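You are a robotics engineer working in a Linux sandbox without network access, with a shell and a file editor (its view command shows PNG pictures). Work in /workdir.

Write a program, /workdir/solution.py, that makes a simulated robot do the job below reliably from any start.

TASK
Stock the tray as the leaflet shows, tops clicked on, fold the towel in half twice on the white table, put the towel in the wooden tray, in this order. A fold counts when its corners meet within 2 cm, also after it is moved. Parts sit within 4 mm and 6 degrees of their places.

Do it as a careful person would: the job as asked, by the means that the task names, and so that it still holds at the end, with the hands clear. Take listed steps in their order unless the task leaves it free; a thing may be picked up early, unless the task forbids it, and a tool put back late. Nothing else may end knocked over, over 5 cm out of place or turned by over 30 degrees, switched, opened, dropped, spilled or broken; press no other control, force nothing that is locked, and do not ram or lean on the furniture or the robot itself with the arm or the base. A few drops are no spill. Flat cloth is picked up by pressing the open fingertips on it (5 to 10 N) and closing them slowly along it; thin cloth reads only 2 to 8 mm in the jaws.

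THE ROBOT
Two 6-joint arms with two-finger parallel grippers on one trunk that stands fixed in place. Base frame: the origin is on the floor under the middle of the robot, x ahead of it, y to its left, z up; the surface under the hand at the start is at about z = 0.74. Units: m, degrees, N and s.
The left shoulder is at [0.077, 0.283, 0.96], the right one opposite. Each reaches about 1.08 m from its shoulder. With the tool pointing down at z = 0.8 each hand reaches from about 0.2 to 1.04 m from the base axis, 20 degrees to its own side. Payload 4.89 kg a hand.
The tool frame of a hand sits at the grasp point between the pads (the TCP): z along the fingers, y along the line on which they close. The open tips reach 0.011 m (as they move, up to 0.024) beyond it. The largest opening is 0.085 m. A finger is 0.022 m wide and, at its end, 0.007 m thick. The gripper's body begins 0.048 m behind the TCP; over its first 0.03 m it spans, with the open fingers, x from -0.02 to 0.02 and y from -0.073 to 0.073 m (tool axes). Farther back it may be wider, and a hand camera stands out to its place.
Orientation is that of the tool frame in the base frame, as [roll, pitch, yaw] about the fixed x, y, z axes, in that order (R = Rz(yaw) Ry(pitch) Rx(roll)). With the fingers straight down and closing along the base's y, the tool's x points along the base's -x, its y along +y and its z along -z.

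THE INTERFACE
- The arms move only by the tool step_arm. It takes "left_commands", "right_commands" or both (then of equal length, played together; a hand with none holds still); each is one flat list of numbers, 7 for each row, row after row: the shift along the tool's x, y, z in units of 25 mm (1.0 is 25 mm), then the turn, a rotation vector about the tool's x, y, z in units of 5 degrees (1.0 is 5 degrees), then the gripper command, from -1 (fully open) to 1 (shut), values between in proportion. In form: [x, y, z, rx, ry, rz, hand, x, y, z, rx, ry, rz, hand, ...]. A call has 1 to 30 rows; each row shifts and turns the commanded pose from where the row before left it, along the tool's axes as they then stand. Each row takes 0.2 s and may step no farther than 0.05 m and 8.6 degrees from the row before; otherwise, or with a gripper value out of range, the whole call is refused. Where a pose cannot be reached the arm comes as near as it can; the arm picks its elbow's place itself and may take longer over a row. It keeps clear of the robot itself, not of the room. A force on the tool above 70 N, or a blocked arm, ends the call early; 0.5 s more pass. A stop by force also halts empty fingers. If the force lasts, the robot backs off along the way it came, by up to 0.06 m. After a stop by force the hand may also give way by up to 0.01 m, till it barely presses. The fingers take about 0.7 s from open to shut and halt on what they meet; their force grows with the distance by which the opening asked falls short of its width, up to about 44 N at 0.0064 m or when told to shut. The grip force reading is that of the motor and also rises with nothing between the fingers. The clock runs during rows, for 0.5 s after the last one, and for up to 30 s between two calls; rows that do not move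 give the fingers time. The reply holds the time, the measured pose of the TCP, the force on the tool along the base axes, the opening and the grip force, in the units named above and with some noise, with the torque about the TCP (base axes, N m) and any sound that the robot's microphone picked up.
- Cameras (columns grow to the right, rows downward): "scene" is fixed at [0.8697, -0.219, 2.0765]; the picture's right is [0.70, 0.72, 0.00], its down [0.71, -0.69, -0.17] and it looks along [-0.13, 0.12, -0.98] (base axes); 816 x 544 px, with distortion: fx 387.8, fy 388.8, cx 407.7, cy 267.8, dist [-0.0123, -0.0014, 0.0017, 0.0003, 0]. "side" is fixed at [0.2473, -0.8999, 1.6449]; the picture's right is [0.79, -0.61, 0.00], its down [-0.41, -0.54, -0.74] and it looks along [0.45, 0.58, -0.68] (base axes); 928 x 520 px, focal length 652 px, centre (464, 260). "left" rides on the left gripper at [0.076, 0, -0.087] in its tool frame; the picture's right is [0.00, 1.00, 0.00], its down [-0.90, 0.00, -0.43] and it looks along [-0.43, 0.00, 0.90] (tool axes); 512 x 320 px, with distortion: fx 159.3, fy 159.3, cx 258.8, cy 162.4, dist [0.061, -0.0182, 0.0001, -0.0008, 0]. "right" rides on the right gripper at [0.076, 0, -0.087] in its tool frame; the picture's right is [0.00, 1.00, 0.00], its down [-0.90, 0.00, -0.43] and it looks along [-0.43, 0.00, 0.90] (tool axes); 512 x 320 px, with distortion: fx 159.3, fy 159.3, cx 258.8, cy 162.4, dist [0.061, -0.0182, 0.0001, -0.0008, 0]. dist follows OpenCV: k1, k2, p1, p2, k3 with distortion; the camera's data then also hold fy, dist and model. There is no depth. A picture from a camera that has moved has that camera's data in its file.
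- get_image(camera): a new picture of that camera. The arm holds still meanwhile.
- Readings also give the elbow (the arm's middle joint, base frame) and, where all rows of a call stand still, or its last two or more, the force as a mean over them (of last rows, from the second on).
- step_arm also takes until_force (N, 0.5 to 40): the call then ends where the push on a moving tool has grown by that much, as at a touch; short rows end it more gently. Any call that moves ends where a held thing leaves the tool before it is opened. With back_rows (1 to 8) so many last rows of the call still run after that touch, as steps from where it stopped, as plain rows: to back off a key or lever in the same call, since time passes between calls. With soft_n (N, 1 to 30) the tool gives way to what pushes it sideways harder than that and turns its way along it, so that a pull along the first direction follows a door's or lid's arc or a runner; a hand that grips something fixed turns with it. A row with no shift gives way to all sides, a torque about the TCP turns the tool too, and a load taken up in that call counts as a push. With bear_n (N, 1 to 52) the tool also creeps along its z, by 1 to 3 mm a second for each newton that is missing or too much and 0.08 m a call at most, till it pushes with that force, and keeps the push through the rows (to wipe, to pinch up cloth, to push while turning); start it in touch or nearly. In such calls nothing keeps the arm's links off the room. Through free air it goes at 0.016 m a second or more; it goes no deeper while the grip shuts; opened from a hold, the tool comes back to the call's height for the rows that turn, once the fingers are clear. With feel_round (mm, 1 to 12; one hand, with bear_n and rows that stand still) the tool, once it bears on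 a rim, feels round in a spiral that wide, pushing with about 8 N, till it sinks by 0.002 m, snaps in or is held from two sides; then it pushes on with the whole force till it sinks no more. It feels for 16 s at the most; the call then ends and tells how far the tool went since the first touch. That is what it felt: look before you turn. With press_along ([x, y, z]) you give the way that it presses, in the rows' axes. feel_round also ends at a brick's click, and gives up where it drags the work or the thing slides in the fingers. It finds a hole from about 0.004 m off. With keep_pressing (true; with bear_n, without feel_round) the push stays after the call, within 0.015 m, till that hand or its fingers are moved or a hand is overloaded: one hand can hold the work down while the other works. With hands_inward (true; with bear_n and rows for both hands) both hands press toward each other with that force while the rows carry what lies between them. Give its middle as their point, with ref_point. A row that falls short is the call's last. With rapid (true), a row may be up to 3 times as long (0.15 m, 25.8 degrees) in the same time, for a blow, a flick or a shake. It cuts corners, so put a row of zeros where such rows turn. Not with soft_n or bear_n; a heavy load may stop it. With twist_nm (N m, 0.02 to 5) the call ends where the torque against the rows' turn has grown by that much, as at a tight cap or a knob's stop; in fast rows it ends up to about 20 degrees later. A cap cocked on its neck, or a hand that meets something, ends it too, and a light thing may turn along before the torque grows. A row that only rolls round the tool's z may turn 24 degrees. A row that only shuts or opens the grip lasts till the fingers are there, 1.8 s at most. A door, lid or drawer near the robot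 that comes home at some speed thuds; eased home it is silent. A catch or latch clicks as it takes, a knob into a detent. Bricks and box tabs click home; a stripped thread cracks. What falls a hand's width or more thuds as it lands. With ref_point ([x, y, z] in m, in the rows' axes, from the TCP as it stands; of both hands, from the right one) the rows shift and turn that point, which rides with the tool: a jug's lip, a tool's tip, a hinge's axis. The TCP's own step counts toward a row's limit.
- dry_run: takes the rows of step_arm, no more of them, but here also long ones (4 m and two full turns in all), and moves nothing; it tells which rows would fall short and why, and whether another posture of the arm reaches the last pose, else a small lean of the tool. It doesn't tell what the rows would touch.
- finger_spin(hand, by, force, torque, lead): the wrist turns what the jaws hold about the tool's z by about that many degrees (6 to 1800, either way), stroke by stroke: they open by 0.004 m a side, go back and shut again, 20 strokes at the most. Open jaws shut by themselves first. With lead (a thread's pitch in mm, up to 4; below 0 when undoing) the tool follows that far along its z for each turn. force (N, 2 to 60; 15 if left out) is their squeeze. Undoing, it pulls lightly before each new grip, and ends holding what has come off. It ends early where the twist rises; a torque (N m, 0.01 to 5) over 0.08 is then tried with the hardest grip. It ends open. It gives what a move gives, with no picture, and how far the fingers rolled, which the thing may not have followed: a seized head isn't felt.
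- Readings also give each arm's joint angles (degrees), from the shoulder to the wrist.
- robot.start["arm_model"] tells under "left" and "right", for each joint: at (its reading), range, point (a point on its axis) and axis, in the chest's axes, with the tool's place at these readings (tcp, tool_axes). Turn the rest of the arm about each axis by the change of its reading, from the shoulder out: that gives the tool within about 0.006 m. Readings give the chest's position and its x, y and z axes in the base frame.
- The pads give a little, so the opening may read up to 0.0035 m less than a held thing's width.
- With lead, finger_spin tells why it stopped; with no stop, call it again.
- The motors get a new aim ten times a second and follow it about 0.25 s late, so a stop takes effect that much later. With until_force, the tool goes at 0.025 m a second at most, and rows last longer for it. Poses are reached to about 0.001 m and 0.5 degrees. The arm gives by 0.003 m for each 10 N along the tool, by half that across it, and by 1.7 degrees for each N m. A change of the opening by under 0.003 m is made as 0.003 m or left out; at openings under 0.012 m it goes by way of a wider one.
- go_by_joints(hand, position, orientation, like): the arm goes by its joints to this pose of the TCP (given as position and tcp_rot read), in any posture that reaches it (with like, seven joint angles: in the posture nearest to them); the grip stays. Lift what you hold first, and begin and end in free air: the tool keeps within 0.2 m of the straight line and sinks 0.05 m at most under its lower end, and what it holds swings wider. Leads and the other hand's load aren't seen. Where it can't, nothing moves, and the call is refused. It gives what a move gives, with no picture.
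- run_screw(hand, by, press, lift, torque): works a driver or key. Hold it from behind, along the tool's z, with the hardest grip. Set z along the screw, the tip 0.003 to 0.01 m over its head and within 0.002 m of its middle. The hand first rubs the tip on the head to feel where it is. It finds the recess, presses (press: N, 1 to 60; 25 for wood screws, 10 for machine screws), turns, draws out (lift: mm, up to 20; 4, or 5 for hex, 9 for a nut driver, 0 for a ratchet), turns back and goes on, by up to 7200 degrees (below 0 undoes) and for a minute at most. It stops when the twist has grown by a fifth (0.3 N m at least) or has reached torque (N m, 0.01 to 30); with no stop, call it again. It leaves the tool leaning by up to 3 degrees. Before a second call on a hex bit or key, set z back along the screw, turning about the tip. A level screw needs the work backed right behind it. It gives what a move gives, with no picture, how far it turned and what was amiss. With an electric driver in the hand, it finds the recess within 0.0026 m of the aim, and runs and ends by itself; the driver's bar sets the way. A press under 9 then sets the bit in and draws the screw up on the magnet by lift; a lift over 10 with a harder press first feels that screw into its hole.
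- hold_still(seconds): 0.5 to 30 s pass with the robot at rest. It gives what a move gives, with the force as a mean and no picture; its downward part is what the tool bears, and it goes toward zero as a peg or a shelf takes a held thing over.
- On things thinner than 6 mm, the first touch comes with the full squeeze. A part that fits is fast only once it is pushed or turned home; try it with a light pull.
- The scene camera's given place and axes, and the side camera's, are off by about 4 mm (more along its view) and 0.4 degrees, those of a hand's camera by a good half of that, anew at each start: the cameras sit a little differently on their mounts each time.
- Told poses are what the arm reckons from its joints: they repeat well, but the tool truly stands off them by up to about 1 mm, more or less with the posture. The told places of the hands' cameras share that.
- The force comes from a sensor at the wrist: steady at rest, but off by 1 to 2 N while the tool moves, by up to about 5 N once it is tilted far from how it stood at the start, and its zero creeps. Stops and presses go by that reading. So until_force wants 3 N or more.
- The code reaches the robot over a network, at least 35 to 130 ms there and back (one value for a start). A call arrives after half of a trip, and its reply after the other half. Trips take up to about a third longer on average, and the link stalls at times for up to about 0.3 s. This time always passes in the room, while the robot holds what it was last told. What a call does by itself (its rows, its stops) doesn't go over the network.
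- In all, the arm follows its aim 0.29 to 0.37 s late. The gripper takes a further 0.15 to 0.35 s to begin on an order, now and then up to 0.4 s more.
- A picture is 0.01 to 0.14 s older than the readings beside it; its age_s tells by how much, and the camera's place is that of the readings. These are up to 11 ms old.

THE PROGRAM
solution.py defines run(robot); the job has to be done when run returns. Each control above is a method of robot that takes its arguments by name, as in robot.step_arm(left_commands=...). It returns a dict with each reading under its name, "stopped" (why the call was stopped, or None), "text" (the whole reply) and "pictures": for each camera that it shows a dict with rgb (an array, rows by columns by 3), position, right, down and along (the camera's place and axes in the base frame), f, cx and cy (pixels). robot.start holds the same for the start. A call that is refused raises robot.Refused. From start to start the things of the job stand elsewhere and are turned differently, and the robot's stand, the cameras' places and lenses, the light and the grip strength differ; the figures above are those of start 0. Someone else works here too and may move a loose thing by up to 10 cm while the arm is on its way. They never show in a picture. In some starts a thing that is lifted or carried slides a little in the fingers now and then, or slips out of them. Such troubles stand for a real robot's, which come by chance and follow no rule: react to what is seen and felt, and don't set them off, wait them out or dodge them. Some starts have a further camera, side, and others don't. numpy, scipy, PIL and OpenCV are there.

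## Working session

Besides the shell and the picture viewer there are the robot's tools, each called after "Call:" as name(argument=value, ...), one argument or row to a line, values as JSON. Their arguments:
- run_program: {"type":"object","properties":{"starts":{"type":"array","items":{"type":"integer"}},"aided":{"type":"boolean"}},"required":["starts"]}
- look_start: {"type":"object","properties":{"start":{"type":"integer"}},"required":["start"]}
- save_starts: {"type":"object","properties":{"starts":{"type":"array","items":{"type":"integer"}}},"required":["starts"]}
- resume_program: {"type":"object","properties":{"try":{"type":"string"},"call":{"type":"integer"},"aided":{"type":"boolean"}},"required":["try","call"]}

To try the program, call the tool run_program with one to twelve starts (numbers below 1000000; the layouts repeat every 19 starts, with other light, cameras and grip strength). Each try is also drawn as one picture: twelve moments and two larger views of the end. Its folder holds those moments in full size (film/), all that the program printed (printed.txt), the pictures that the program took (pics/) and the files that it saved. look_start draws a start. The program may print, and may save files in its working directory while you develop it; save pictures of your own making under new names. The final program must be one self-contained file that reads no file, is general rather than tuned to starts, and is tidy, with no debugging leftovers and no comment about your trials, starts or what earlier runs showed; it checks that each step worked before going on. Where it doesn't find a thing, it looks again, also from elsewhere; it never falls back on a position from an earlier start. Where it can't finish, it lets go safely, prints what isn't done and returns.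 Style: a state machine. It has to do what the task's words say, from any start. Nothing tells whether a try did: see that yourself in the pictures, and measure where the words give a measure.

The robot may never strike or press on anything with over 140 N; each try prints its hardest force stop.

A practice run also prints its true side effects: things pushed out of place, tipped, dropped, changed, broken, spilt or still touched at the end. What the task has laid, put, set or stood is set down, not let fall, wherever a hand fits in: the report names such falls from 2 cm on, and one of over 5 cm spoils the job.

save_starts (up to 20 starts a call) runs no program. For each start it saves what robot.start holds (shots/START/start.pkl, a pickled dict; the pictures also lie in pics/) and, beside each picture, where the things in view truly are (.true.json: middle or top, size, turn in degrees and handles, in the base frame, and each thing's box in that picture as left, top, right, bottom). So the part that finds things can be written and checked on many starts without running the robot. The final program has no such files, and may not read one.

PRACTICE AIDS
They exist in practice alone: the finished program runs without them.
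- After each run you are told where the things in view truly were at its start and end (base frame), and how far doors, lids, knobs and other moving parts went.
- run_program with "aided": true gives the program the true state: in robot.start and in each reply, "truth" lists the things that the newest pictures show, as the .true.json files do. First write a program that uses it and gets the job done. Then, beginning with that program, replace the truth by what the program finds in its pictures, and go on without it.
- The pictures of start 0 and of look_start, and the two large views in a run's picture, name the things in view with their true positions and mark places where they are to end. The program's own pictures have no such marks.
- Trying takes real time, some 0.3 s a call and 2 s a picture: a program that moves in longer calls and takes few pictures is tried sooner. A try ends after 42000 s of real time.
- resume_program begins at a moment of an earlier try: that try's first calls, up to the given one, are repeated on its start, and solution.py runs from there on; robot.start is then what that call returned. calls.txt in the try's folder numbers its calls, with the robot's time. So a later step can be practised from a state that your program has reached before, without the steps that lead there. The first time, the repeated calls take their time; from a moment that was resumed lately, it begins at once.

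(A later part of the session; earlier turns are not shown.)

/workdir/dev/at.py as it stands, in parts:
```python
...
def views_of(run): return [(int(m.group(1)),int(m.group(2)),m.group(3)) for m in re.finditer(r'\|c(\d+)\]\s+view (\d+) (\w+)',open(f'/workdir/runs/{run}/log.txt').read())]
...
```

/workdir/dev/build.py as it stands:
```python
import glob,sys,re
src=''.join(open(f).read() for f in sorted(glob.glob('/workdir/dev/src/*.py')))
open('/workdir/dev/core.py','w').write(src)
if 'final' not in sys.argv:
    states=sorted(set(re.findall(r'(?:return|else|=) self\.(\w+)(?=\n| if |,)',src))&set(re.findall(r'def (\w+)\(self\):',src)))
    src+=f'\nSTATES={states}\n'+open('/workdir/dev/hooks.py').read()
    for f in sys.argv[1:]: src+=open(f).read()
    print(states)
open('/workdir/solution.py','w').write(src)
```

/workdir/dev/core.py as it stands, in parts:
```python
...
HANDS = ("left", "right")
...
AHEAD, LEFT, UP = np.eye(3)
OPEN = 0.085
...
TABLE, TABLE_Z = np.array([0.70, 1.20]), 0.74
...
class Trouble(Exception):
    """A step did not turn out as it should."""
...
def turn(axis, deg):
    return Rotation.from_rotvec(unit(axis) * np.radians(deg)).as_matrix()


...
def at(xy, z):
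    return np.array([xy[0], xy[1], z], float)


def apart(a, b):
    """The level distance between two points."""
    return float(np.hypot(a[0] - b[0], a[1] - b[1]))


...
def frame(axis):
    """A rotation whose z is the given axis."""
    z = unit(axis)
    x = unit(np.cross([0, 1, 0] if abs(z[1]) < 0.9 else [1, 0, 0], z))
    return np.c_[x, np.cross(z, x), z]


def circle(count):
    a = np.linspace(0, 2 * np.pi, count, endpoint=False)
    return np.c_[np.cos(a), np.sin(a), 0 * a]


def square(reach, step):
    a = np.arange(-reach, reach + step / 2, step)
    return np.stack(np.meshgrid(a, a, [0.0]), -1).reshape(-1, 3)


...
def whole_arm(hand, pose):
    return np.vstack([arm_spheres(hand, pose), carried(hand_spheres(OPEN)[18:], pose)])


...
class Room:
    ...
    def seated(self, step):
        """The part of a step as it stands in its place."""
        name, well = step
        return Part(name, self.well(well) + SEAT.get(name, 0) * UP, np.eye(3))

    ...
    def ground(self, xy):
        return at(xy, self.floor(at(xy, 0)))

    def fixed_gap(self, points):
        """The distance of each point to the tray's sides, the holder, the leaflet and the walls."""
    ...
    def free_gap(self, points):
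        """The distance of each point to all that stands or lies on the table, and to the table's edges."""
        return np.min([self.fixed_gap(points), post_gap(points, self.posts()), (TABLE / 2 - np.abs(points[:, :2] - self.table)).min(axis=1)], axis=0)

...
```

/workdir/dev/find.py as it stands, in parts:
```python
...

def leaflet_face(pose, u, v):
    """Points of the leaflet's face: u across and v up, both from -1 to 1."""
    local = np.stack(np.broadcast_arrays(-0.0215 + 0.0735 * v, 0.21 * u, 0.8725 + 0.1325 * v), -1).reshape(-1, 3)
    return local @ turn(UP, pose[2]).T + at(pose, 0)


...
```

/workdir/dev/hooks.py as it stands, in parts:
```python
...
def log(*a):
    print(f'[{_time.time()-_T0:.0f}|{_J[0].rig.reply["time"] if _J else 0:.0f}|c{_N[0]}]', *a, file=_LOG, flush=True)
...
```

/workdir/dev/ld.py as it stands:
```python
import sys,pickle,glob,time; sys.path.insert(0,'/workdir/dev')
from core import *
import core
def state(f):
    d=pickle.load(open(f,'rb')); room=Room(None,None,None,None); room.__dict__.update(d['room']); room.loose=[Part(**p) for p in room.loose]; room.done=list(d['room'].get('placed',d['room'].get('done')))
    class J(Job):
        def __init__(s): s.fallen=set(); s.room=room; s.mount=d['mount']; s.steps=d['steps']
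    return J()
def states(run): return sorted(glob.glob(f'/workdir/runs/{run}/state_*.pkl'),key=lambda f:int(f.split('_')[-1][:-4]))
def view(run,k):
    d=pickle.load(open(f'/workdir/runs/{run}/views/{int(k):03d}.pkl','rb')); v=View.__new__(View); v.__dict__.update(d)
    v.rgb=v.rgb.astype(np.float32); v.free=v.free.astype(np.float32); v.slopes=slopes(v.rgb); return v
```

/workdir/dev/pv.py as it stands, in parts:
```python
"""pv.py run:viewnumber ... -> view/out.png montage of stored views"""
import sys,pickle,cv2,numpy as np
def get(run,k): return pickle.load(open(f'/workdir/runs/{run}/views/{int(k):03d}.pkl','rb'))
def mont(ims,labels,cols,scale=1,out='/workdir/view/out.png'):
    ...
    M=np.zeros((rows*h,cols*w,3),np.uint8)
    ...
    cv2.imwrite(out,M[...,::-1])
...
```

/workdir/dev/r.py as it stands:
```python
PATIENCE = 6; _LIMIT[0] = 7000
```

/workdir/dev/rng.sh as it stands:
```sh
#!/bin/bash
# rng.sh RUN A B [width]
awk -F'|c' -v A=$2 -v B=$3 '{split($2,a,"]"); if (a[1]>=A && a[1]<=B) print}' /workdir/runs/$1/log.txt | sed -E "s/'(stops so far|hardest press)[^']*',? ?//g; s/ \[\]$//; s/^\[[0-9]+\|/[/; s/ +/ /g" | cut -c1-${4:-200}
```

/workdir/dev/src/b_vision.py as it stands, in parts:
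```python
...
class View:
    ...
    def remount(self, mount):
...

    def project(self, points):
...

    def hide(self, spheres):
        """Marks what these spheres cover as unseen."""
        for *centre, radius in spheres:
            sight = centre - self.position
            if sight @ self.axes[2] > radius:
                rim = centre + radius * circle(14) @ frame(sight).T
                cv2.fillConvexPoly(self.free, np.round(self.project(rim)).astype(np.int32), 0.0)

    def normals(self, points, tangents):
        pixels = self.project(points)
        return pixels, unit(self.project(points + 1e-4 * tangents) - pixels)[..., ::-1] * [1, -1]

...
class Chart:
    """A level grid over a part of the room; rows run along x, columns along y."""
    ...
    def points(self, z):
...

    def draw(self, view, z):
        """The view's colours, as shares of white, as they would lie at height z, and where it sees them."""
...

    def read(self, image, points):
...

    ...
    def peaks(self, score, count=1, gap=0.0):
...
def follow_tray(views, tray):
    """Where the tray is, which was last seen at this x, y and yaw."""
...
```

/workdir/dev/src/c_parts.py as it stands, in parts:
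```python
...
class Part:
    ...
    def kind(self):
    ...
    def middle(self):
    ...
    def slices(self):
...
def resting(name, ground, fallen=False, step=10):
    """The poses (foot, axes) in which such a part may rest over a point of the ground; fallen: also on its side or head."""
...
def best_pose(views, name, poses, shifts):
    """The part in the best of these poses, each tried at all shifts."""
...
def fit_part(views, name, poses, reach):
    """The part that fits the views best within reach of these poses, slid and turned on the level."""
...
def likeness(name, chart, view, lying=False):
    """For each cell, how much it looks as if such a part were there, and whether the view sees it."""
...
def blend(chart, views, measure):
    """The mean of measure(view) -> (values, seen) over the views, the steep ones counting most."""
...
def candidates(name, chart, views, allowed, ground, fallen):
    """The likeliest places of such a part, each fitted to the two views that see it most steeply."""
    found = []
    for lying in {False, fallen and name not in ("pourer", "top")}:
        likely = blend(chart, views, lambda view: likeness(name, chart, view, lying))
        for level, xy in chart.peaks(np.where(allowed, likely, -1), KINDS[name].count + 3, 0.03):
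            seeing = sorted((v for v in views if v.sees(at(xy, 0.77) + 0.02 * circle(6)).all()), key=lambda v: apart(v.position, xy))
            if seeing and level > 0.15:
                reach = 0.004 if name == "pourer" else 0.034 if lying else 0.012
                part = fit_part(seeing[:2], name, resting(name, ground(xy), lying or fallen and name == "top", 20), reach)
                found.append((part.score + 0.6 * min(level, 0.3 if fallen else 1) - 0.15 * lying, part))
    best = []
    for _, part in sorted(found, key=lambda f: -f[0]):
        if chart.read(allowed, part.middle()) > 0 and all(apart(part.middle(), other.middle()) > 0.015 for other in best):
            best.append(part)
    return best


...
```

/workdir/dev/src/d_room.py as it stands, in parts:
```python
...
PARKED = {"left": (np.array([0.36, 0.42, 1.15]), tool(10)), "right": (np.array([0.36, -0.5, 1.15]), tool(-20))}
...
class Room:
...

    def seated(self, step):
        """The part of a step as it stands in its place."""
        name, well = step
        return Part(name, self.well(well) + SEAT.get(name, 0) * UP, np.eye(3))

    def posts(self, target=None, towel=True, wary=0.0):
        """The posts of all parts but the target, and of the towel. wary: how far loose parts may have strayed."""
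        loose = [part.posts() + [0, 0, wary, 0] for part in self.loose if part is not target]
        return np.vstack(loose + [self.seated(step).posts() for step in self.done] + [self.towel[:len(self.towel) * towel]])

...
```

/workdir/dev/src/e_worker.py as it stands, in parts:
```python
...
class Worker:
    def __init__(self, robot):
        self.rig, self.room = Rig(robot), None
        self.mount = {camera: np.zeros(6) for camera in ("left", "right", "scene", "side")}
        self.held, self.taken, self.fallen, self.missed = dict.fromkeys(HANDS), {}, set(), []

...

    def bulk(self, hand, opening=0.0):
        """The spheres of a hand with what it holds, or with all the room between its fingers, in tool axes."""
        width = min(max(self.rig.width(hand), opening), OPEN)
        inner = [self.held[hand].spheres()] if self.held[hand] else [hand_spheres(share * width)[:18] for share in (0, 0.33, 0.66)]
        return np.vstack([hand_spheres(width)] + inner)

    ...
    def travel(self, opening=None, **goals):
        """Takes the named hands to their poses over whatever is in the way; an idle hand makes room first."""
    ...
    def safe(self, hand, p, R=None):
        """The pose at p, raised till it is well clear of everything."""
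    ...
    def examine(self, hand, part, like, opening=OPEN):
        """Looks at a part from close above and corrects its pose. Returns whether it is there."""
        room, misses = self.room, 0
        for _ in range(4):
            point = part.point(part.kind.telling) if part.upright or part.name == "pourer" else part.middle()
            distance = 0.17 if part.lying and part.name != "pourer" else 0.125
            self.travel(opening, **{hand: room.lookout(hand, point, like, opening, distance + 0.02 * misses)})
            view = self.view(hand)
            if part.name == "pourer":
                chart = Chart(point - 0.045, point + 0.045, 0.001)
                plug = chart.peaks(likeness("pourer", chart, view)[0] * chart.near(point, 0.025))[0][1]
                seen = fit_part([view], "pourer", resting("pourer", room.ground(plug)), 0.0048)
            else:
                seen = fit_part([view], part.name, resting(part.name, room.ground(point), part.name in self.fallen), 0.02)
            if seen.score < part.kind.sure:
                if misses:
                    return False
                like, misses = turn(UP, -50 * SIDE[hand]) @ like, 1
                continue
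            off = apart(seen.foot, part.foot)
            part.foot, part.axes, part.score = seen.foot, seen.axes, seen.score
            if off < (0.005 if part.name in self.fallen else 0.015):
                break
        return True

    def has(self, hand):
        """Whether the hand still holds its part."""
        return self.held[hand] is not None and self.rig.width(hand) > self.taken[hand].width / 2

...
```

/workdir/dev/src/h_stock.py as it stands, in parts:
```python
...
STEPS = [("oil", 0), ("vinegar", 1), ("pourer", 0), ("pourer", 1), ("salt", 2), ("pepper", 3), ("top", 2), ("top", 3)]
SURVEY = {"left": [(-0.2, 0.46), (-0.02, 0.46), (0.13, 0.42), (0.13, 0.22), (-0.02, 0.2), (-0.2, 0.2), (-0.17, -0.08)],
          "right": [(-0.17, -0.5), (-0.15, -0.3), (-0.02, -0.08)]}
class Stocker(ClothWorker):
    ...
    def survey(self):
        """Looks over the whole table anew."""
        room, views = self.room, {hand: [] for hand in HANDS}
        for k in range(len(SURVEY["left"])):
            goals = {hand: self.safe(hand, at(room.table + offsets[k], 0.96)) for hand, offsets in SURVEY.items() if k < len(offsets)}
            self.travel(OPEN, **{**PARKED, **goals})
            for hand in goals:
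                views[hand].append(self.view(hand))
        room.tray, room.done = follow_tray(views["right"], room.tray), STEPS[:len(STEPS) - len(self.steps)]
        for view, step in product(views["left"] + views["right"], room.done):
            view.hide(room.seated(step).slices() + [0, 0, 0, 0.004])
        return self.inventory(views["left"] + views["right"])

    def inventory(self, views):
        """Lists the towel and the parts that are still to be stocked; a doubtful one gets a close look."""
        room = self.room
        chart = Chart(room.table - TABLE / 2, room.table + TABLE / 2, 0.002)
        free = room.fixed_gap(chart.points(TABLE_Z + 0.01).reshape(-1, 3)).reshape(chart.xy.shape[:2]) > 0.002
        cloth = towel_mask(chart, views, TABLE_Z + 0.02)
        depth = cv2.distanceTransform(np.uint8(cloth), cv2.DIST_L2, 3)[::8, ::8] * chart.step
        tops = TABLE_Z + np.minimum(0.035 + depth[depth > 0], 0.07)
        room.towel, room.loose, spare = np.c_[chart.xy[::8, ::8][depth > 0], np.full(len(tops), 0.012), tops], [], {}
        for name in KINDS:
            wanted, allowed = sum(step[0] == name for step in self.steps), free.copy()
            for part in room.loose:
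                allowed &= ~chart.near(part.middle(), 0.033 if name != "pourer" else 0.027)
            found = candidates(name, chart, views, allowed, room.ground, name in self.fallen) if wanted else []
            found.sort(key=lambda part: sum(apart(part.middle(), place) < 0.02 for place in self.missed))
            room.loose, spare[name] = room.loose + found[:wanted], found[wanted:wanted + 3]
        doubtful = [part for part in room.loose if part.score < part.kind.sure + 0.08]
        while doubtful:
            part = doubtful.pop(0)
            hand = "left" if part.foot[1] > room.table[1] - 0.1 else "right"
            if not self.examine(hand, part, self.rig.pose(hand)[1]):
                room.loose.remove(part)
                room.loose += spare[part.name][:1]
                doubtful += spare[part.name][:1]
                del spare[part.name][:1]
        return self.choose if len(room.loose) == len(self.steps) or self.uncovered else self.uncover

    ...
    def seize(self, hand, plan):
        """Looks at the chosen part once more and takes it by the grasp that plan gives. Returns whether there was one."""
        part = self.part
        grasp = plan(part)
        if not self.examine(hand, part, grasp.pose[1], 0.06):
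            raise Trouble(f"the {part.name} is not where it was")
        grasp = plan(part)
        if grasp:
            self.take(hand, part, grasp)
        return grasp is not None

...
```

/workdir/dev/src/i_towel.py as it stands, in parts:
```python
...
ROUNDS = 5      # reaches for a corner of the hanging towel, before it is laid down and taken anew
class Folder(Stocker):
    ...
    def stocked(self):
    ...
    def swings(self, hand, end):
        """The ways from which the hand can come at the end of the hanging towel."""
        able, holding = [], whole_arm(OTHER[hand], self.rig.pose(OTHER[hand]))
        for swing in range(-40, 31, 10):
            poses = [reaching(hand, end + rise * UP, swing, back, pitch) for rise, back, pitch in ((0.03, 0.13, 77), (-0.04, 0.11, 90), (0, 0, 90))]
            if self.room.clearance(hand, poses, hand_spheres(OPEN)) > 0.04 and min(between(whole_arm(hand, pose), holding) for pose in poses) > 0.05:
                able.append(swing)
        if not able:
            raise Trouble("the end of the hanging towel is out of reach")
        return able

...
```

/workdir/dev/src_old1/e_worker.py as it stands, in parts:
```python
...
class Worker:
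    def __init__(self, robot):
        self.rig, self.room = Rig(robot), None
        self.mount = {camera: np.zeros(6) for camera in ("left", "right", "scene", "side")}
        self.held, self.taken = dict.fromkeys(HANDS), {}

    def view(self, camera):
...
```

```bash
cd /workdir && cat > dev/t_still.py <<'E'
import sys,re,os; sys.path.insert(0,'/workdir/dev')
from ld import *
from at import views_of
rng=np.random.default_rng(0); R={}
for d in sorted(glob.glob('/workdir/runs/023_start*')):
    run=os.path.basename(d); V=views_of(run); L=open(d+'/log.txt').read()
    scene=view(run,2)
    for m in re.finditer(r'\|c(\d+)\] STATE (fetch|pick)',L):
        c=int(m.group(1)); f=f'{d}/state_{c}.pkl'
        if not os.path.exists(f) or (run.endswith('36') and c>120): continue
        J=state(f); cc,k,cam=[v for v in V if v[0]>c][0]; v=view(run,k)
        scene.remount(J.mount['scene']); sc=copy.copy(scene); sc.free=scene.free.copy(); sc.hide(whole_arm(cam,v.poses[cam]))
        tgt=min(J.room.loose,key=lambda p:apart(p.middle(),v.position))
        for p in J.room.loose:
            if p is tgt: continue
            for nm,w in (('hand',v),('scene',sc)):
                dist=np.linalg.norm(p.middle()-w.position)
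                sees=w.sees(p.middle()+0.025*circle(6)).all() and (nm=='scene' or dist<.4)
                R.setdefault((nm,p.name,'seen'),[]).append(sees) if apart(p.middle(),tgt.middle())<.25 else 0
                if not sees: continue
                reach=0.004 if nm=='hand' else 0.006
                s=best_pose([w],p.name,[(p.foot,p.axes)],square(reach,0.002)).score
                R.setdefault((nm,p.name,'there'),[]).append(s)
                if s<.15: print(run,c,nm,p.name,round(dist,2),round(s,2))
                for _ in range(20):
                    o=at(rng.uniform(-.1,.1,2),0)
                    if J.room.free_gap(at(p.middle()+o,.75)[None])[0]>.04 and w.sees(p.middle()+o+0.025*circle(6)).all():
                        R.setdefault((nm,p.name,'gone'),[]).append(best_pose([w],p.name,[(p.foot+o,p.axes)],square(reach,0.002)).score); break
for k in sorted(R): print(k,len(R[k]),np.round(np.mean(R[k]) if k[2]=='seen' else np.percentile(R[k],[1,10,50,90,99]),2))
E
python dev/build.py dev/r.py >/dev/null; time python dev/t_still.py | tail -75
```

```text
023_start35 22 scene salt 1.49 0.15
023_start35 35 scene salt 1.49 0.15
023_start35 64 scene salt 1.49 0.15
023_start35 94 scene salt 1.49 0.15
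023_start35 111 scene salt 1.49 0.15
023_start35 124 scene salt 1.49 0.15
023_start36 25 scene salt 1.43 0.11
023_start36 36 scene salt 1.43 0.11
023_start36 51 scene salt 1.43 0.11
023_start36 65 scene salt 1.43 0.11
023_start36 80 scene salt 1.43 0.11
023_start36 94 scene salt 1.43 0.11
023_start36 113 hand salt 0.19 0.02
023_start36 113 scene salt 1.43 0.11
('hand', 'pepper', 'gone') 10 [-0.13 -0.11  0.03  0.2   0.22]
('hand', 'pepper', 'seen') 34 0.32
('hand', 'pepper', 'there') 13 [0.49 0.55 0.71 0.85 0.88]
('hand', 'pourer', 'gone') 16 [-0.01  0.    0.02  0.09  0.1 ]
('hand', 'pourer', 'seen') 42 0.4
('hand', 'pourer', 'there') 20 [0.41 0.45 0.52 0.59 0.64]
('hand', 'salt', 'gone') 10 [-0.02 -0.    0.01  0.03  0.07]
('hand', 'salt', 'seen') 24 0.25
('hand', 'salt', 'there') 11 [0.03 0.16 0.29 0.45 0.56]
('hand', 'top', 'gone') 51 [0.   0.01 0.02 0.05 0.07]
('hand', 'top', 'seen') 83 0.53
('hand', 'top', 'there') 54 [0.29 0.45 0.59 0.66 0.71]
('hand', 'vinegar', 'gone') 2 [0.   0.   0.01 0.02 0.02]
('hand', 'vinegar', 'seen') 7 0.29
('hand', 'vinegar', 'there') 3 [0.55 0.55 0.55 0.75 0.79]
('scene', 'pepper', 'gone') 91 [-0.11 -0.05  0.03  0.18  0.66]
('scene', 'pepper', 'seen') 34 0.71
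('scene', 'pepper', 'there') 97 [0.84 0.85 0.87 0.88 0.91]
('scene', 'pourer', 'gone') 74 [-0.09  0.01  0.03  0.08  0.24]
('scene', 'pourer', 'seen') 42 0.64
('scene', 'pourer', 'there') 90 [0.43 0.48 0.57 0.62 0.65]
('scene', 'salt', 'gone') 79 [-0.01  0.01  0.02  0.06  0.16]
('scene', 'salt', 'seen') 24 0.79
('scene', 'salt', 'there') 83 [0.11 0.15 0.28 0.39 0.5 ]
('scene', 'top', 'gone') 242 [0.   0.01 0.02 0.04 0.08]
('scene', 'top', 'seen') 83 0.6
('scene', 'top', 'there') 248 [0.17 0.32 0.54 0.64 0.64]
('scene', 'vinegar', 'gone') 13 [-0.06 -0.04  0.02  0.05  0.1 ]
('scene', 'vinegar', 'seen') 7 0.57
('scene', 'vinegar', 'there') 15 [0.78 0.78 0.84 0.84 0.86]
real	0m4.609s
user	0m4.575s
sys	0m0.175s
```

```bash
cd /workdir && cat > dev/t_ls.py <<'E'
import sys,re,os; sys.path.insert(0,'/workdir/dev')
from ld import *
import pv
run=sys.argv[1]; ks=range(int(sys.argv[2]),int(sys.argv[3])+1); J=state(f'/workdir/runs/{run}/state_{sys.argv[4]}.pkl'); room=J.room
views=[view(run,k) for k in ks]
for v,step in product(views,room.done): v.hide(room.seated(step).slices()+[0,0,0,.004])
chart = Chart(room.table - TABLE / 2, room.table + TABLE / 2, 0.002)
free = room.fixed_gap(chart.points(TABLE_Z + 0.01).reshape(-1, 3)).reshape(chart.xy.shape[:2]) > 0.002
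T=[t for v in views for t in v.truth if t['name']=='salt shaker' and 'centre' in t][0]; print(T); c=np.array(T['centre'])
lk=blend(chart,views,lambda v:likeness('salt',chart,v,True))
col=np.dstack([blend(chart,views,lambda v:(chart.draw(v,.76)[0][...,i],chart.draw(v,.76)[1])) for i in range(3)])
for l,xy in chart.peaks(np.where(free,lk,-1),8,.03)+[(chart.read(lk,c),c[:2])]:
    seeing = sorted((v for v in views if v.sees(at(xy, 0.77) + 0.02 * circle(6)).all()), key=lambda v: apart(v.position, xy))
    p=fit_part(seeing[:2],'salt',resting('salt',room.ground(xy),True,20),.034); print(round(float(l),2),np.round(xy,3),np.round(p.middle(),3),round(p.score,2),p.lying)
a=np.ascontiguousarray(np.uint8(np.clip(col*230,0,255))[::-1,::-1]); b=np.ascontiguousarray(np.dstack([np.uint8(np.clip(lk*200,0,255))]*2+[np.uint8(~free*150)])[::-1,::-1])
print('leaflet',room.leaflet); pv.mont([a,b,seeing[0].rgb.astype(np.uint8),seeing[1].rgb.astype(np.uint8)],['']*4,2)
E
python dev/t_ls.py 023_start36 63 72 241
```

```text
{'name': 'salt shaker', 'centre': [0.497, 0.065, 0.761], 'size': [0.042, 0.042, 0.06], 'yaw': 162.0, 'tilt': 90, 'foot_top_z': [0.731, 0.791]}
1.36 [0.748 0.226] [0.754 0.194 0.76 ] 0.23 True
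1.32 [0.816 0.374] [0.814 0.346 0.76 ] 0.26 True
1.14 [0.496 0.078] [0.502 0.068 0.76 ] 0.28 True
0.9 [0.484 0.05 ] [0.502 0.067 0.76 ] 0.28 True
0.88 [0.72  0.214] [0.754 0.194 0.76 ] 0.23 True
0.83 [ 0.834 -0.108] [ 0.825 -0.111  0.76 ] 0.37 True
0.82 [ 0.816 -0.162] [ 0.831 -0.132  0.76 ] 0.37 True
0.81 [0.744 0.196] [0.769 0.219 0.76 ] 0.22 True
1.06 [0.497 0.065] [0.495 0.07  0.76 ] 0.28 True
leaflet [ 0.91803698 -0.21415335 -9.        ]
```

View /workdir/view/out.png

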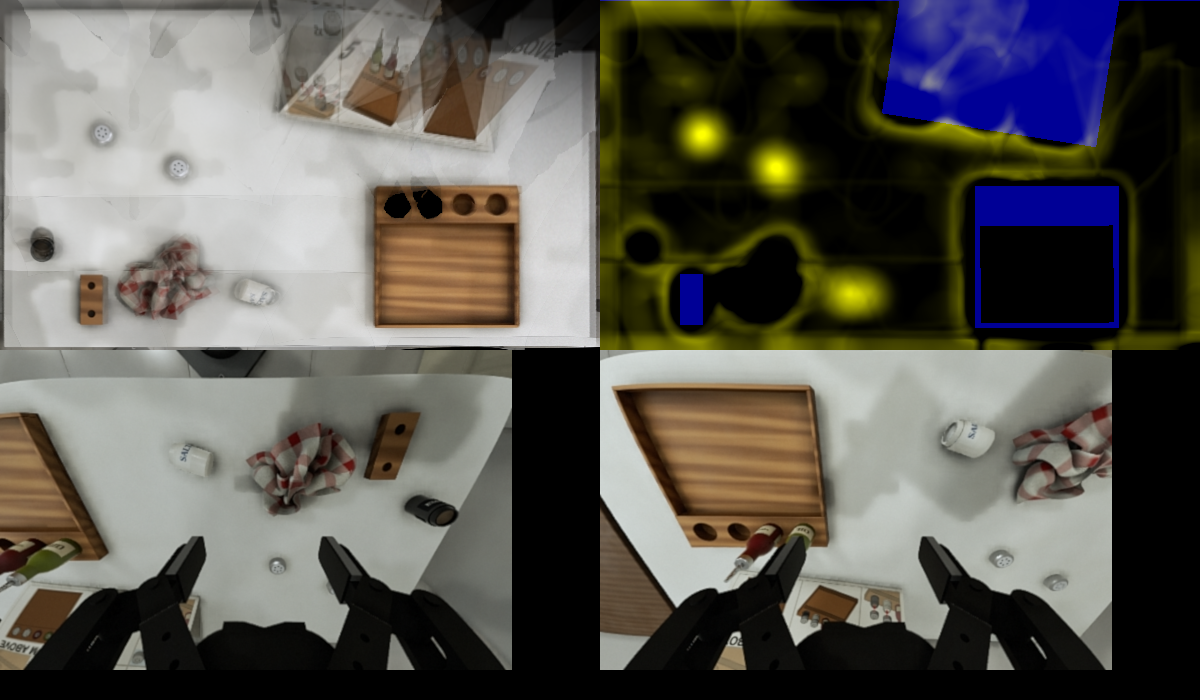

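```bash
cd /workdir && python - <<'E'
import sys; sys.path.insert(0,'dev'); from ed import *
cut('b_vision.py','    def hide(self, spheres):','    def normals','''    def cover(self, points):
        """Marks what lies between these points as unseen."""
        points = points[(points - self.position) @ self.axes[2] > 0]
        if len(points):
            cv2.fillConvexPoly(self.free, cv2.convexHull(np.round(self.project(points)).astype(np.int32)), 0.0)

    def hide(self, spheres):
        """Marks what these spheres cover as unseen."""
        for *centre, radius in spheres:
            sight = centre - self.position
            if sight @ self.axes[2] > radius:
                self.cover(centre + radius * circle(14) @ frame(sight).T)

''')
sub('d_room.py','''    def seated(self, step):''','''    def leaflet_face(self):
        along, across, _ = square(1, 0.1).T
        return at(self.leaflet, TABLE_Z) + np.c_[0.078 * along - 0.028, 0.22 * across, 0.135 * (along + 1)] @ turn(UP, self.leaflet[2]).T

    def seated(self, step):''')
sub('e_worker.py','''    def bulk(self''','''    def bare_view(self, hand):
        """A view without the leaflet's pictures and the parts that are stocked."""
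        view = self.view(hand)
        view.cover(self.room.leaflet_face())
        for step in self.room.done:
            view.hide(self.room.seated(step).slices() + [0, 0, 0, 0.004])
        return view

    def bulk(self''')
sub('e_worker.py','''            view = self.view(hand)
            if part.name == "pourer":''','''            view = self.bare_view(hand) if part.name in self.fallen else self.view(hand)
            if part.name == "pourer":''')
sub('e_worker.py','''    def has(self, hand):''','''    def check_others(self, hand, target):
        """The other loose parts have to be where they were, for a load is carried low between them."""
        views = [self.view(hand), self.view("scene")]
        for part in self.room.loose:
            seeing = [view for view, reach in zip(views, (0.35, np.inf))
                      if apart(view.position, part.foot) < reach and view.sees(part.middle() + 0.025 * circle(6)).all()]
            scores = [best_pose([view], part.name, [(part.foot, part.axes)], square(0.008, 0.002)).score for view in seeing]
            if part is not target and self.strayed[part.name] < 2 and max(scores, default=1) < part.kind.sure - 0.17:
                self.strayed[part.name] += 1
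                raise Trouble(f"the {part.name} has been moved")

    def has(self, hand):''')
sub('e_worker.py','''        self.held, self.taken, self.fallen, self.missed = dict.fromkeys(HANDS), {}, set(), []''','''        self.held, self.taken = dict.fromkeys(HANDS), {}
        self.fallen, self.strayed, self.missed = set(), Counter(), []''')
cut('h_stock.py','''        room, views = self.room, {hand: [] for hand in HANDS}
        for k in range(len(SURVEY''','''    def inventory''','''        room, views = self.room, {hand: [] for hand in HANDS}
        room.done = STEPS[:len(STEPS) - len(self.steps)]
        for k in range(len(SURVEY["left"])):
            goals = {hand: self.safe(hand, at(room.table + offsets[k], 0.96)) for hand, offsets in SURVEY.items() if k < len(offsets)}
            self.travel(OPEN, **{**PARKED, **goals})
            for hand in goals:
                views[hand].append(self.view(hand))
        room.tray = follow_tray(views["right"], room.tray)
        return self.inventory([room.bare(view) for view in views["left"] + views["right"]])

''')
cut('e_worker.py','    def bare_view','    def bulk','')
sub('e_worker.py','view = self.bare_view(hand) if part.name in self.fallen else self.view(hand)','view = room.bare(self.view(hand)) if part.name in self.fallen else self.view(hand)')
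cut('d_room.py','    def leaflet_face','    def seated','')
sub('d_room.py','''    def posts(self, target=None''','''    def bare(self, view):
        """The view without the leaflet's pictures and the parts that are stocked."""
        along, across, _ = square(1, 0.1).T
        view.cover(at(self.leaflet, TABLE_Z) + np.c_[0.078 * along - 0.028, 0.22 * across, 0.135 * (along + 1)] @ turn(UP, self.leaflet[2]).T)
        for step in self.done:
            view.hide(self.seated(step).slices() + [0, 0, 0, 0.004])
        return view

    def posts(self, target=None''')
sub('h_stock.py','''            raise Trouble(f"the {part.name} is not where it was")
        grasp = plan(part)''','''            raise Trouble(f"the {part.name} is not where it was")
        self.check_others(hand, part)
        grasp = plan(part)''')
sub('i_towel.py','''        if not able:
            raise Trouble''','''        if not able:
            self.rounds = ROUNDS + 1
            raise Trouble''')
sub('c_parts.py','found.append((part.score + 0.6 * min(level, 0.3 if fallen else 1) - 0.15 * lying, part))','found.append((part.score + 0.6 * min(level, 0.3 if fallen else 1) - 0.15 * lying, part))')
E
sed -i 's/^for v,step in product(views,room.done).*/views=[room.bare(v) for v in views]/' dev/t_ls.py; python dev/build.py dev/r.py >/dev/null; python dev/t_ls.py 023_start36 63 72 241; grep "view " runs/023_start36/log.txt | awk -F'|c' '{split($2,a,"]"); if (a[1]>=250 && a[1]<=267) print $2}' | tr -s ' ' | tr '\n' ' '; python dev/t_ls.py 023_start36 73 82 267
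```

```text
{'name': 'salt shaker', 'centre': [0.497, 0.065, 0.761], 'size': [0.042, 0.042, 0.06], 'yaw': 162.0, 'tilt': 90, 'foot_top_z': [0.731, 0.791]}
1.36 [0.748 0.226] [0.754 0.194 0.76 ] 0.23 True
1.32 [0.816 0.374] [0.814 0.346 0.76 ] 0.26 True
1.14 [0.496 0.078] [0.502 0.068 0.76 ] 0.28 True
0.9 [0.484 0.05 ] [0.502 0.067 0.76 ] 0.28 True
0.88 [0.72  0.214] [0.754 0.194 0.76 ] 0.23 True
0.81 [0.744 0.196] [0.769 0.219 0.76 ] 0.22 True
0.8 [0.786 0.376] [0.795 0.393 0.76 ] 0.3 True
0.79 [0.724 0.244] [0.724 0.224 0.76 ] 0.25 True
1.06 [0.497 0.065] [0.495 0.07  0.76 ] 0.28 True
leaflet [ 0.91803698 -0.21415335 -9.        ]
252] view 73 left 253] view 74 right 255] view 75 left 256] view 76 right 258] view 77 left 259] view 78 right 261] view 79 left 263] view 80 left 265] view 81 left 267] view 82 left {'name': 'salt shaker', 'centre': [0.497, 0.065, 0.761], 'size': [0.042, 0.042, 0.06], 'yaw': 162.0, 'tilt': 90, 'foot_top_z': [0.731, 0.791]}
1.36 [0.748 0.226] [0.755 0.195 0.76 ] 0.23 True
1.31 [0.816 0.376] [0.814 0.347 0.76 ] 0.25 True
1.12 [0.496 0.078] [0.496 0.069 0.76 ] 0.28 True
0.93 [0.488 0.048] [0.497 0.069 0.76 ] 0.28 True
0.88 [0.722 0.21 ] [0.755 0.195 0.76 ] 0.24 True
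0.82 [0.798 0.352] [0.788 0.369 0.76 ] 0.25 True
0.81 [0.722 0.242] [0.724 0.224 0.76 ] 0.26 True
0.81 [0.786 0.38 ] [0.795 0.394 0.76 ] 0.29 True
1.03 [0.497 0.065] [0.497 0.069 0.76 ] 0.27 True
leaflet [ 0.91803698 -0.21415335 -9.        ]
```

```bash
cd /workdir && python - <<'E'
import sys; sys.path.insert(0,'dev'); from ed import *
sub('h_stock.py','0.033 if name != "pourer" else 0.027','{"pourer": 0.027, "salt": 0.038}.get(name, 0.033)')
E
python dev/build.py dev/r.py >/dev/null; BOX='(-.04,.34,-.23,.23)' STEP=.0018 python dev/at.py 6 top 023_start19:317,520 023_start20:460,605 023_start22:344,446,642 023_start25:354 023_start26:353,471 023_start27:359 023_start29:411 023_start31:381,508,614 023_start32:371,616 023_start35:359,429,541 023_start37:358; for r in 19 20 22 25 26 27 29 31 32 35 37; do grep -B2 "STATE leave_flat" runs/023_start$r/log.txt | grep TRUE | sed "s/^\[[0-9]*|[0-9]*|/$r /" | grep -n "" | cut -d: -f2- | cut -c1-140; done | awk 'NF>4' | head -50
```

```text
19 c313]   TRUE [[86,-120,1],[81,101,1],[177,54,169],[136,-169,146]] L:c2[-6, -27, -1] R:c3[20, 0, -24]
19 c343]   TRUE [[194,-110,161],[194,128,179],[38,95,4],[56,-125,17]] L:c1[13, 1, -20] R:c0[11, 0, -1]
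19 c380]   TRUE [[45,-90,1],[48,134,1],[194,134,186],[194,-105,163]] L:c2[9, 0, -26] R:c3[-5, -1, 1]
19 c417]   TRUE [[194,-104,174],[194,117,181],[53,134,5],[64,-102,16]] L:c1[11, 0, -21] R:c0[1, 0, -9]
19 c447]   TRUE [[54,-107,1],[48,116,1],[194,132,177],[194,-115,156]] L:c2[15, 0, -16] R:c3[10, -1, 4]
19 c516]   TRUE [[90,-69,1],[38,50,2],[176,55,154],[136,-160,133]] L:c2[1, -22, 13] R:c3[20, 0, -11]
19 c553]   TRUE [[183,-35,155],[194,96,173],[55,73,1],[63,-77,13]] L:c1[13, 0, -13] R:c0[-47, 9, 19]
19 c583]   TRUE [[61,-16,1],[66,133,1],[195,109,182],[213,-50,172]] L:c2[11, 0, -24] R:c3[-41, -18, 2]
19 c613]   TRUE [[182,-33,171],[194,116,180],[60,99,1],[72,-55,14]] L:c1[14, 0, -21] R:c0[-60, 10, 7]
19 c643]   TRUE [[59,-54,1],[51,92,1],[195,104,178],[208,-57,167]] L:c2[16, 0, -19] R:c3[-30, -15, 2]
20 c456]   TRUE [[133,-162,144],[185,61,148],[47,146,1],[48,-148,1]] L:c1[2, -10, 18] R:c0[25, 0, -23]
20 c601]   TRUE [[190,71,165],[155,-159,155],[5,-83,1],[66,131,7]] L:c0[-15, -16, 4] R:c1[-10, 0, -29]
20 c637]   TRUE [[90,123,1],[64,-95,1],[194,-134,171],[196,85,184]] L:c3[-21, 2, -16] R:c2[19, -1, -12]
20 c673]   TRUE [[194,99,169],[194,-117,187],[71,-137,1],[64,85,3]] L:c0[-4, 1, -5] R:c1[10, 0, -28]
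20 c702]   TRUE [[48,108,1],[29,-111,1],[194,-129,172],[195,91,181]] L:c3[-18, 1, -14] R:c2[17, 0, -13]
20 c731]   TRUE [[194,96,180],[194,-120,175],[54,-112,1],[63,109,6]] L:c0[-6, 0, -15] R:c1[13, 0, -15]
22 c340]   TRUE [[76,203,1],[67,-89,9],[188,-37,162],[142,152,175]] L:c3[13, 2, -53] R:c2[-11, 17, 6]
22 c442]   TRUE [[172,50,155],[117,-153,136],[114,-101,1],[83,73,1]] L:c0[5, -24, 11] R:c1[31, 15, -14]
22 c485]   TRUE [[77,75,1],[90,-108,3],[195,-75,169],[194,103,177]] L:c3[15, 0, -17] R:c2[-6, -1, -5]
22 c638]   TRUE [[71,184,1],[47,-107,6],[184,-62,145],[138,163,151]] L:c3[16, 0, -28] R:c2[-2, 14, 21]
25 c350]   TRUE [[44,142,1],[64,-149,2],[187,-72,167],[140,173,162]] L:c3[12, 0, -39] R:c2[-8, 16, 1]
26 c349]   TRUE [[45,-139,1],[48,149,1],[131,171,125],[188,-69,146]] L:c2[27, 0, -3] R:c3[0, 7, 19]
26 c467]   TRUE [[62,-109,1],[44,105,5],[187,56,164],[125,-152,115]] L:c2[-10, -17, 4] R:c3[22, 10, 8]
26 c503]   TRUE [[193,-91,178],[194,122,184],[61,125,1],[65,-94,27]] L:c1[9, 0, -24] R:c0[-21, 0, -9]
26 c539]   TRUE [[50,-111,1],[63,139,1],[193,129,182],[234,-107,153]] L:c2[7, 0, -23] R:c3[13, -41, 6]
26 c568]   TRUE [[193,-125,185],[193,121,185],[42,136,1],[46,-156,2]] L:c1[-5, 0, -21] R:c0[-8, 1, -20]
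27 c355]   TRUE [[37,-61,6],[111,-3,1],[129,167,146],[181,-60,161]] L:c2[31, -1, -26] R:c3[3, 15, 4]
29 c407]   TRUE [[136,168,150],[176,-59,153],[44,-132,1],[65,160,1]] L:c0[19, 1, -28] R:c1[3, 21, 14]
31 c377]   TRUE [[177,34,153],[147,-136,189],[57,-193,1],[55,30,5]] L:c0[-1, -22, 15] R:c1[2, 1, -65]
31 c504]   TRUE [[43,203,1],[-3,-88,6],[130,-159,108],[185,62,145]] L:c3[0, -12, 20] R:c2[27, 1, 13]
31 c610]   TRUE [[59,116,1],[44,-101,4],[172,-64,168],[135,167,131]] L:c3[20, 0, -9] R:c2[2, 26, -1]
32 c367]   TRUE [[87,79,1],[52,-95,9],[172,-70,162],[157,143,170]] L:c3[-14, -1, -42] R:c2[12, 19, 3]
32 c403]   TRUE [[182,65,183],[194,-127,169],[40,-85,1],[49,93,10]] L:c0[-37, -12, -11] R:c1[17, 0, -10]
32 c432]   TRUE [[66,96,1],[51,-87,4],[195,-121,170],[212,61,178]] L:c3[-34, 17, -6] R:c2[15, 0, -9]
32 c461]   TRUE [[192,64,181],[195,-120,180],[47,-103,1],[52,79,11]] L:c0[-39, -2, -7] R:c1[17, 0, -20]
32 c490]   TRUE [[45,79,1],[41,-107,4],[194,-114,187],[208,76,190]] L:c3[-28, 14, -19] R:c2[10, 1, -26]
32 c612]   TRUE [[35,-98,1],[110,188,1],[130,171,132],[182,-61,151]] L:c2[31, 0, -12] R:c3[-1, 17, 15]
35 c355]   TRUE [[107,13,1],[47,-49,10],[175,-57,155],[134,174,144]] L:c3[28, 4, -24] R:c2[3, 23, 12]
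35 c425]   TRUE [[34,-92,1],[104,189,1],[131,168,147],[184,-57,148]] L:c2[27, 0, -27] R:c3[0, 14, 17]
35 c537]   TRUE [[41,-141,1],[62,116,1],[173,80,148],[136,-168,140]] L:c2[19, -11, 15] R:c3[20, 0, -18]
35 c568]   TRUE [[193,-129,172],[194,131,189],[58,160,1],[46,-133,2]] L:c1[13, 0, -26] R:c0[2, 1, -8]
37 c354]   TRUE [[135,-160,157],[186,50,157],[27,93,1],[102,-190,1]] L:c1[-6, -15, 9] R:c0[20, 0, -35]
```

View /workdir/view/out.png

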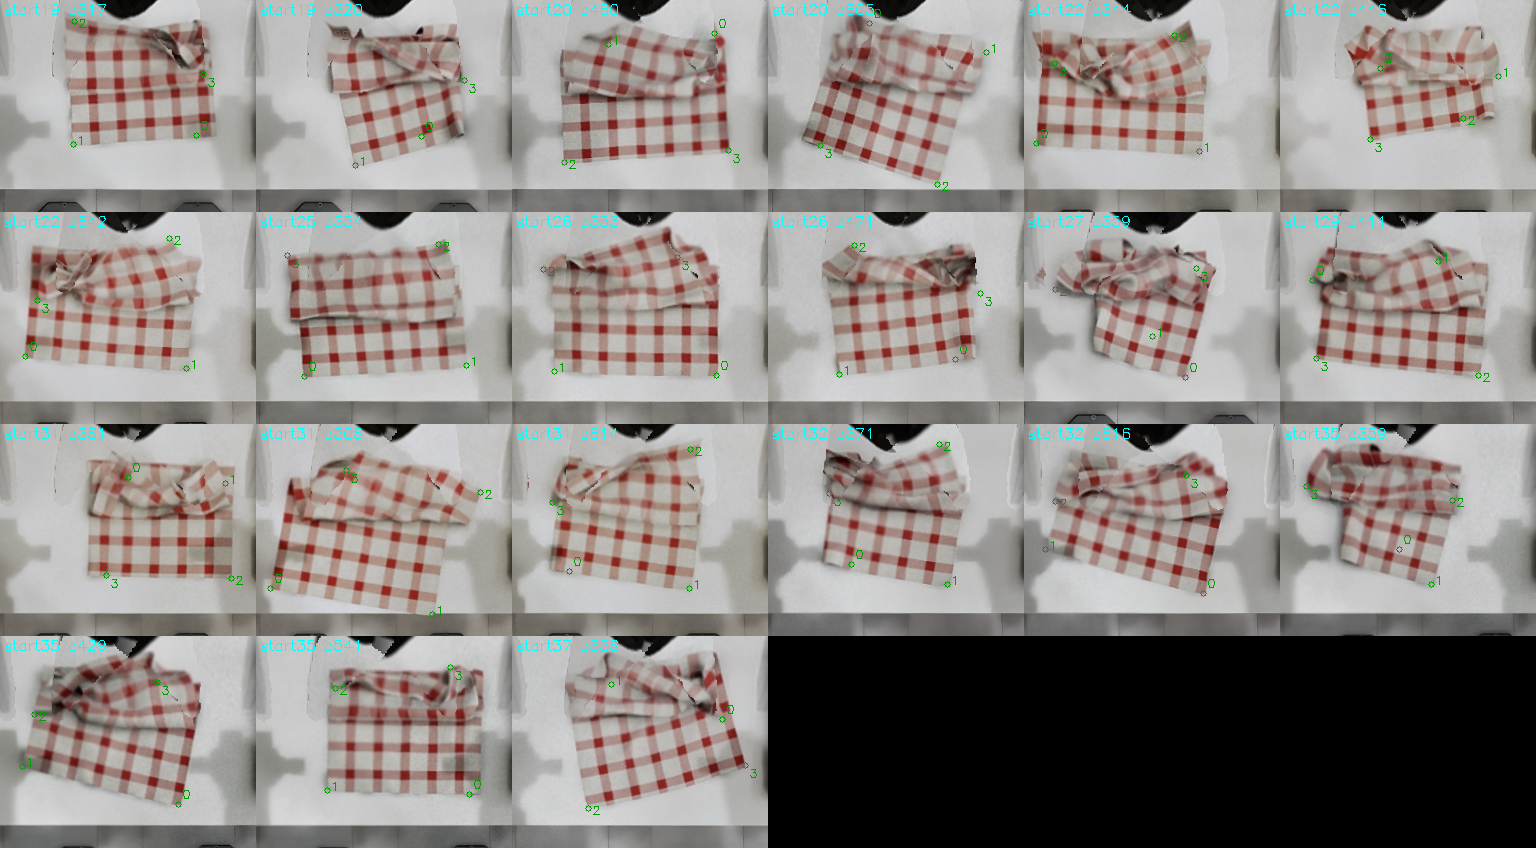

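```bash
cd /workdir && for a in 35:455:475 35:591:611 26:377:396 32:640:659 20:477:496 25:371:390 29:435:454 37:382:401 26:589:608; do IFS=: read r A B <<< $a; echo "== $a"; dev/rng.sh 023_start$r $A $B 150 | grep "stretch\|beyond\|corner 1\|corner 2\|uppermost\|TRUE" | sed -E 's/^\[[0-9]+\|//; s/\([0-9., ]*\) //' | tr '\n' ';' | sed 's/c[0-9]*\] //g'; echo; done; BOX='(-.04,.34,-.2,.2)' STEP=.0016 python dev/at.py 6 top 023_start35:462,465,471,598,601,607 023_start26:384,387,393,596,599,605 023_start32:647,650,656 023_start25:378,381,387
```

```text
== 35:455:475
TRUE [[-2,-142,19],[-10,136,29],[77,142,15],[190,-59,16]] L:c1[13, 0, -24] R:c0[16, 0, -11];stretch 261;TRUE [[287,-153,25],[287,140,37],[-9,175,-112],[-2,-110,-129]] L:c1[13, 1, -24] R:c0[19, 0, -12];beyond [26, 18];beyond [14, -15];corner 135 [501, 283, 741] flaw 0 c2 err [0, -2, 0];corner 225 [490, -2, 741] flaw 0 c3 err [0, 1, -4];TRUE [[40,-117,9],[61,169,2],[66,169,1],[56,-121,7]];uppermost 135 [499, 288, 744] [39, 30] flaw 0 c2 err [-2, 2, 3];uppermost 225 [475, 7, 744] [30, 8] flaw 892 c0 err [0, 7, -5];
== 35:591:611
TRUE [[213,-128,25],[197,126,33],[-10,138,30],[-1,-148,18]] L:c2[18, 0, -24] R:c3[18, 0, -10];stretch 259;TRUE [[1,-112,-131],[-6,167,-113],[287,143,39],[282,-156,22]] L:c2[16, 1, -25] R:c3[19, 0, -10];beyond [34, 18];beyond [18, -15];corner 135 [507, 277, 741] flaw 0 c1 err [3, -1, 0];corner 225 [489, -7, 741] flaw 0 c0 err [-1, 2, 0];TRUE [[57,-127,1],[72,159,1],[79,164,2],[52,-125,3]];uppermost 135 [523, 281, 744] [39, 15] flaw inf c2 err [9, 0, 2];uppermost 225 [489, -8, 744] [15, 8] flaw 0 c3 err [2, 0, 1];
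== 26:377:396
TRUE [[2,-141,15],[-9,135,27],[188,172,3],[197,-72,13]] L:c1[5, 0, -23] R:c0[16, -1, -9];stretch 258;TRUE [[285,-150,19],[284,136,33],[-10,176,-120],[2,-113,-127]] L:c1[5, 1, -24] R:c0[17, 0, -10];beyond [35, 22];beyond [13, -17];corner 135 [646, 185, 741] flaw 0 c2 err [1, -3, 0];corner 225 [637, -102, 741] flaw 0 c3 err [-1, 1, -2];TRUE [[44,-115,19],[64,165,3],[65,174,1],[53,-120,3]];uppermost 135 [654, 186, 744] [39, 30] flaw 24 c1 err [5, 4, 1];uppermost 225 [623, -101, 744] [30, 8] flaw 45 c3 err [-15, 2, 1];
== 32:640:659
TRUE [[-3,-142,20],[-7,141,26],[72,150,20],[183,-66,8]] L:c1[10, 0, -23] R:c0[11, 0, -15];stretch 262;TRUE [[285,-149,22],[284,142,30],[-4,167,-128],[12,-111,-128]] L:c1[10, 0, -22] R:c0[14, 0, -15];beyond [30, 22];beyond [13, -13];corner 135 [551, 178, 741] flaw 0 c2 err [1, -2, 0];corner 225 [543, -106, 741] flaw 0 c3 err [-2, 0, -7];TRUE [[51,-128,5],[69,165,2],[70,165,1],[61,-127,4]];uppermost 135 [557, 181, 744] [39, 30] flaw 0 c2 err [3, -1, 3];uppermost 225 [533, -112, 744] [30, 8] flaw 159 c0 err [-2, -1, -1];
== 20:477:496
TRUE [[200,-139,21],[195,57,17],[2,147,16],[-7,-137,26]] L:c2[17, 1, -10] R:c3[11, -1, -23];stretch 256;TRUE [[-12,-167,-121],[9,112,-128],[286,151,19],[285,-135,32]] L:c2[17, 1, -11] R:c3[10, 0, -23];beyond [18, 18];beyond [30, -24];corner 135 [583, 244, 741] flaw 0 c1 err [-2, 1, 0];corner 225 [592, -40, 741] flaw 0 c0 err [-2, 0, -6];TRUE [[60,-161,1],[52,126,1],[47,119,29],[56,-164,3]];uppermost 135 [573, 244, 744] [39, 15] flaw 136 c1 err [-13, -1, 3];uppermost 225 [590, -43, 744] [15, 8] flaw 0 c3 err [0, 2, 1];
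== 25:371:390
TRUE [[-3,146,20],[-7,-137,25],[205,-113,14],[207,161,3]] L:c0[13, 0, -17] R:c1[12, 0, -23];stretch 257;TRUE [[285,152,25],[285,-139,31],[4,-147,-126],[0,132,-133]] L:c0[13, -1, -18] R:c1[12, 0, -23];beyond [15, 17];beyond [28, -25];corner 135 [591, 203, 741] flaw 0 c3 err [0, 0, 0];corner 225 [598, -85, 741] flaw 0 c2 err [-1, -2, 0];TRUE [[54,140,3],[64,-151,4],[66,-152,1],[56,135,1]];uppermost 135 [590, 207, 744] [8, 30] flaw 0 c0 err [2, 0, 1];uppermost 225 [599, -87, 744] [30, 39] flaw 0 c1 err [1, -3, 0];
== 29:435:454
TRUE [[118,167,23],[186,-56,23],[-5,-146,23],[-7,139,25]] L:c3[9, 0, -22] R:c2[16, 0, -21];stretch 256;TRUE [[-19,166,-121],[-10,-118,-129],[284,-153,28],[285,142,33]] L:c3[9, 0, -23] R:c2[17, 0, -22];beyond [31, 19];beyond [18, -17];corner 135 [553, 171, 741] flaw 0 c0 err [0, -1, -5];corner 225 [547, -114, 741] flaw 0 c1 err [-2, -1, -5];TRUE [[69,156,1],[63,-131,8],[57,-133,15],[68,155,2]];uppermost 135 [554, 174, 744] [8, 15] flaw 0 c3 err [1, 2, 2];uppermost 225 [542, -117, 744] [15, 39] flaw 0 c1 err [-6, -3, -4];
== 37:382:401
TRUE [[79,-125,9],[218,58,34],[-7,143,25],[-2,-140,20]] L:c2[12, 0, -22] R:c3[12, 0, -15];stretch 259;TRUE [[-23,-131,-131],[10,144,-117],[284,149,32],[286,-146,24]] L:c2[13, -1, -23] R:c3[12, 0, -15];beyond [30, 15];beyond [16, -16];corner 135 [620, 118, 741] flaw 0 c1 err [16, 3, -1];corner 225 [610, -169, 741] flaw 0 c0 err [15, 0, 0];TRUE [[61,-138,1],[56,142,2],[87,152,1],[61,-132,6]];uppermost 135 [625, 120, 744] [39, 15] flaw 143 c2 err [3, 1, 3];uppermost 225 [597, -169, 744] [15, 8] flaw 6 c0 err [1, 2, 3];
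== 26:589:608
TRUE [[233,-132,22],[239,139,5],[-9,141,28],[-7,-138,25]] L:c2[11, 0, -25] R:c3[10, 0, -21];stretch 260;TRUE [[6,-110,-132],[0,174,-116],[285,148,35],[283,-139,29]] L:c2[10, 0, -25] R:c3[11, 0, -22];beyond [35, 19];beyond [17, -17];corner 135 [641, 178, 741] flaw 0 c1 err [4, 2, 0];corner 225 [643, -111, 741] flaw 0 c0 err [14, 4, 0];TRUE [[43,-131,1],[58,161,1],[61,162,5],[43,-126,3]];uppermost 135 [651, 181, 744] [39, 15] flaw 0 c2 err [5, 2, -1];uppermost 225 [630, -110, 744] [15, 8] flaw 0 c3 err [2, -1, 1];
```

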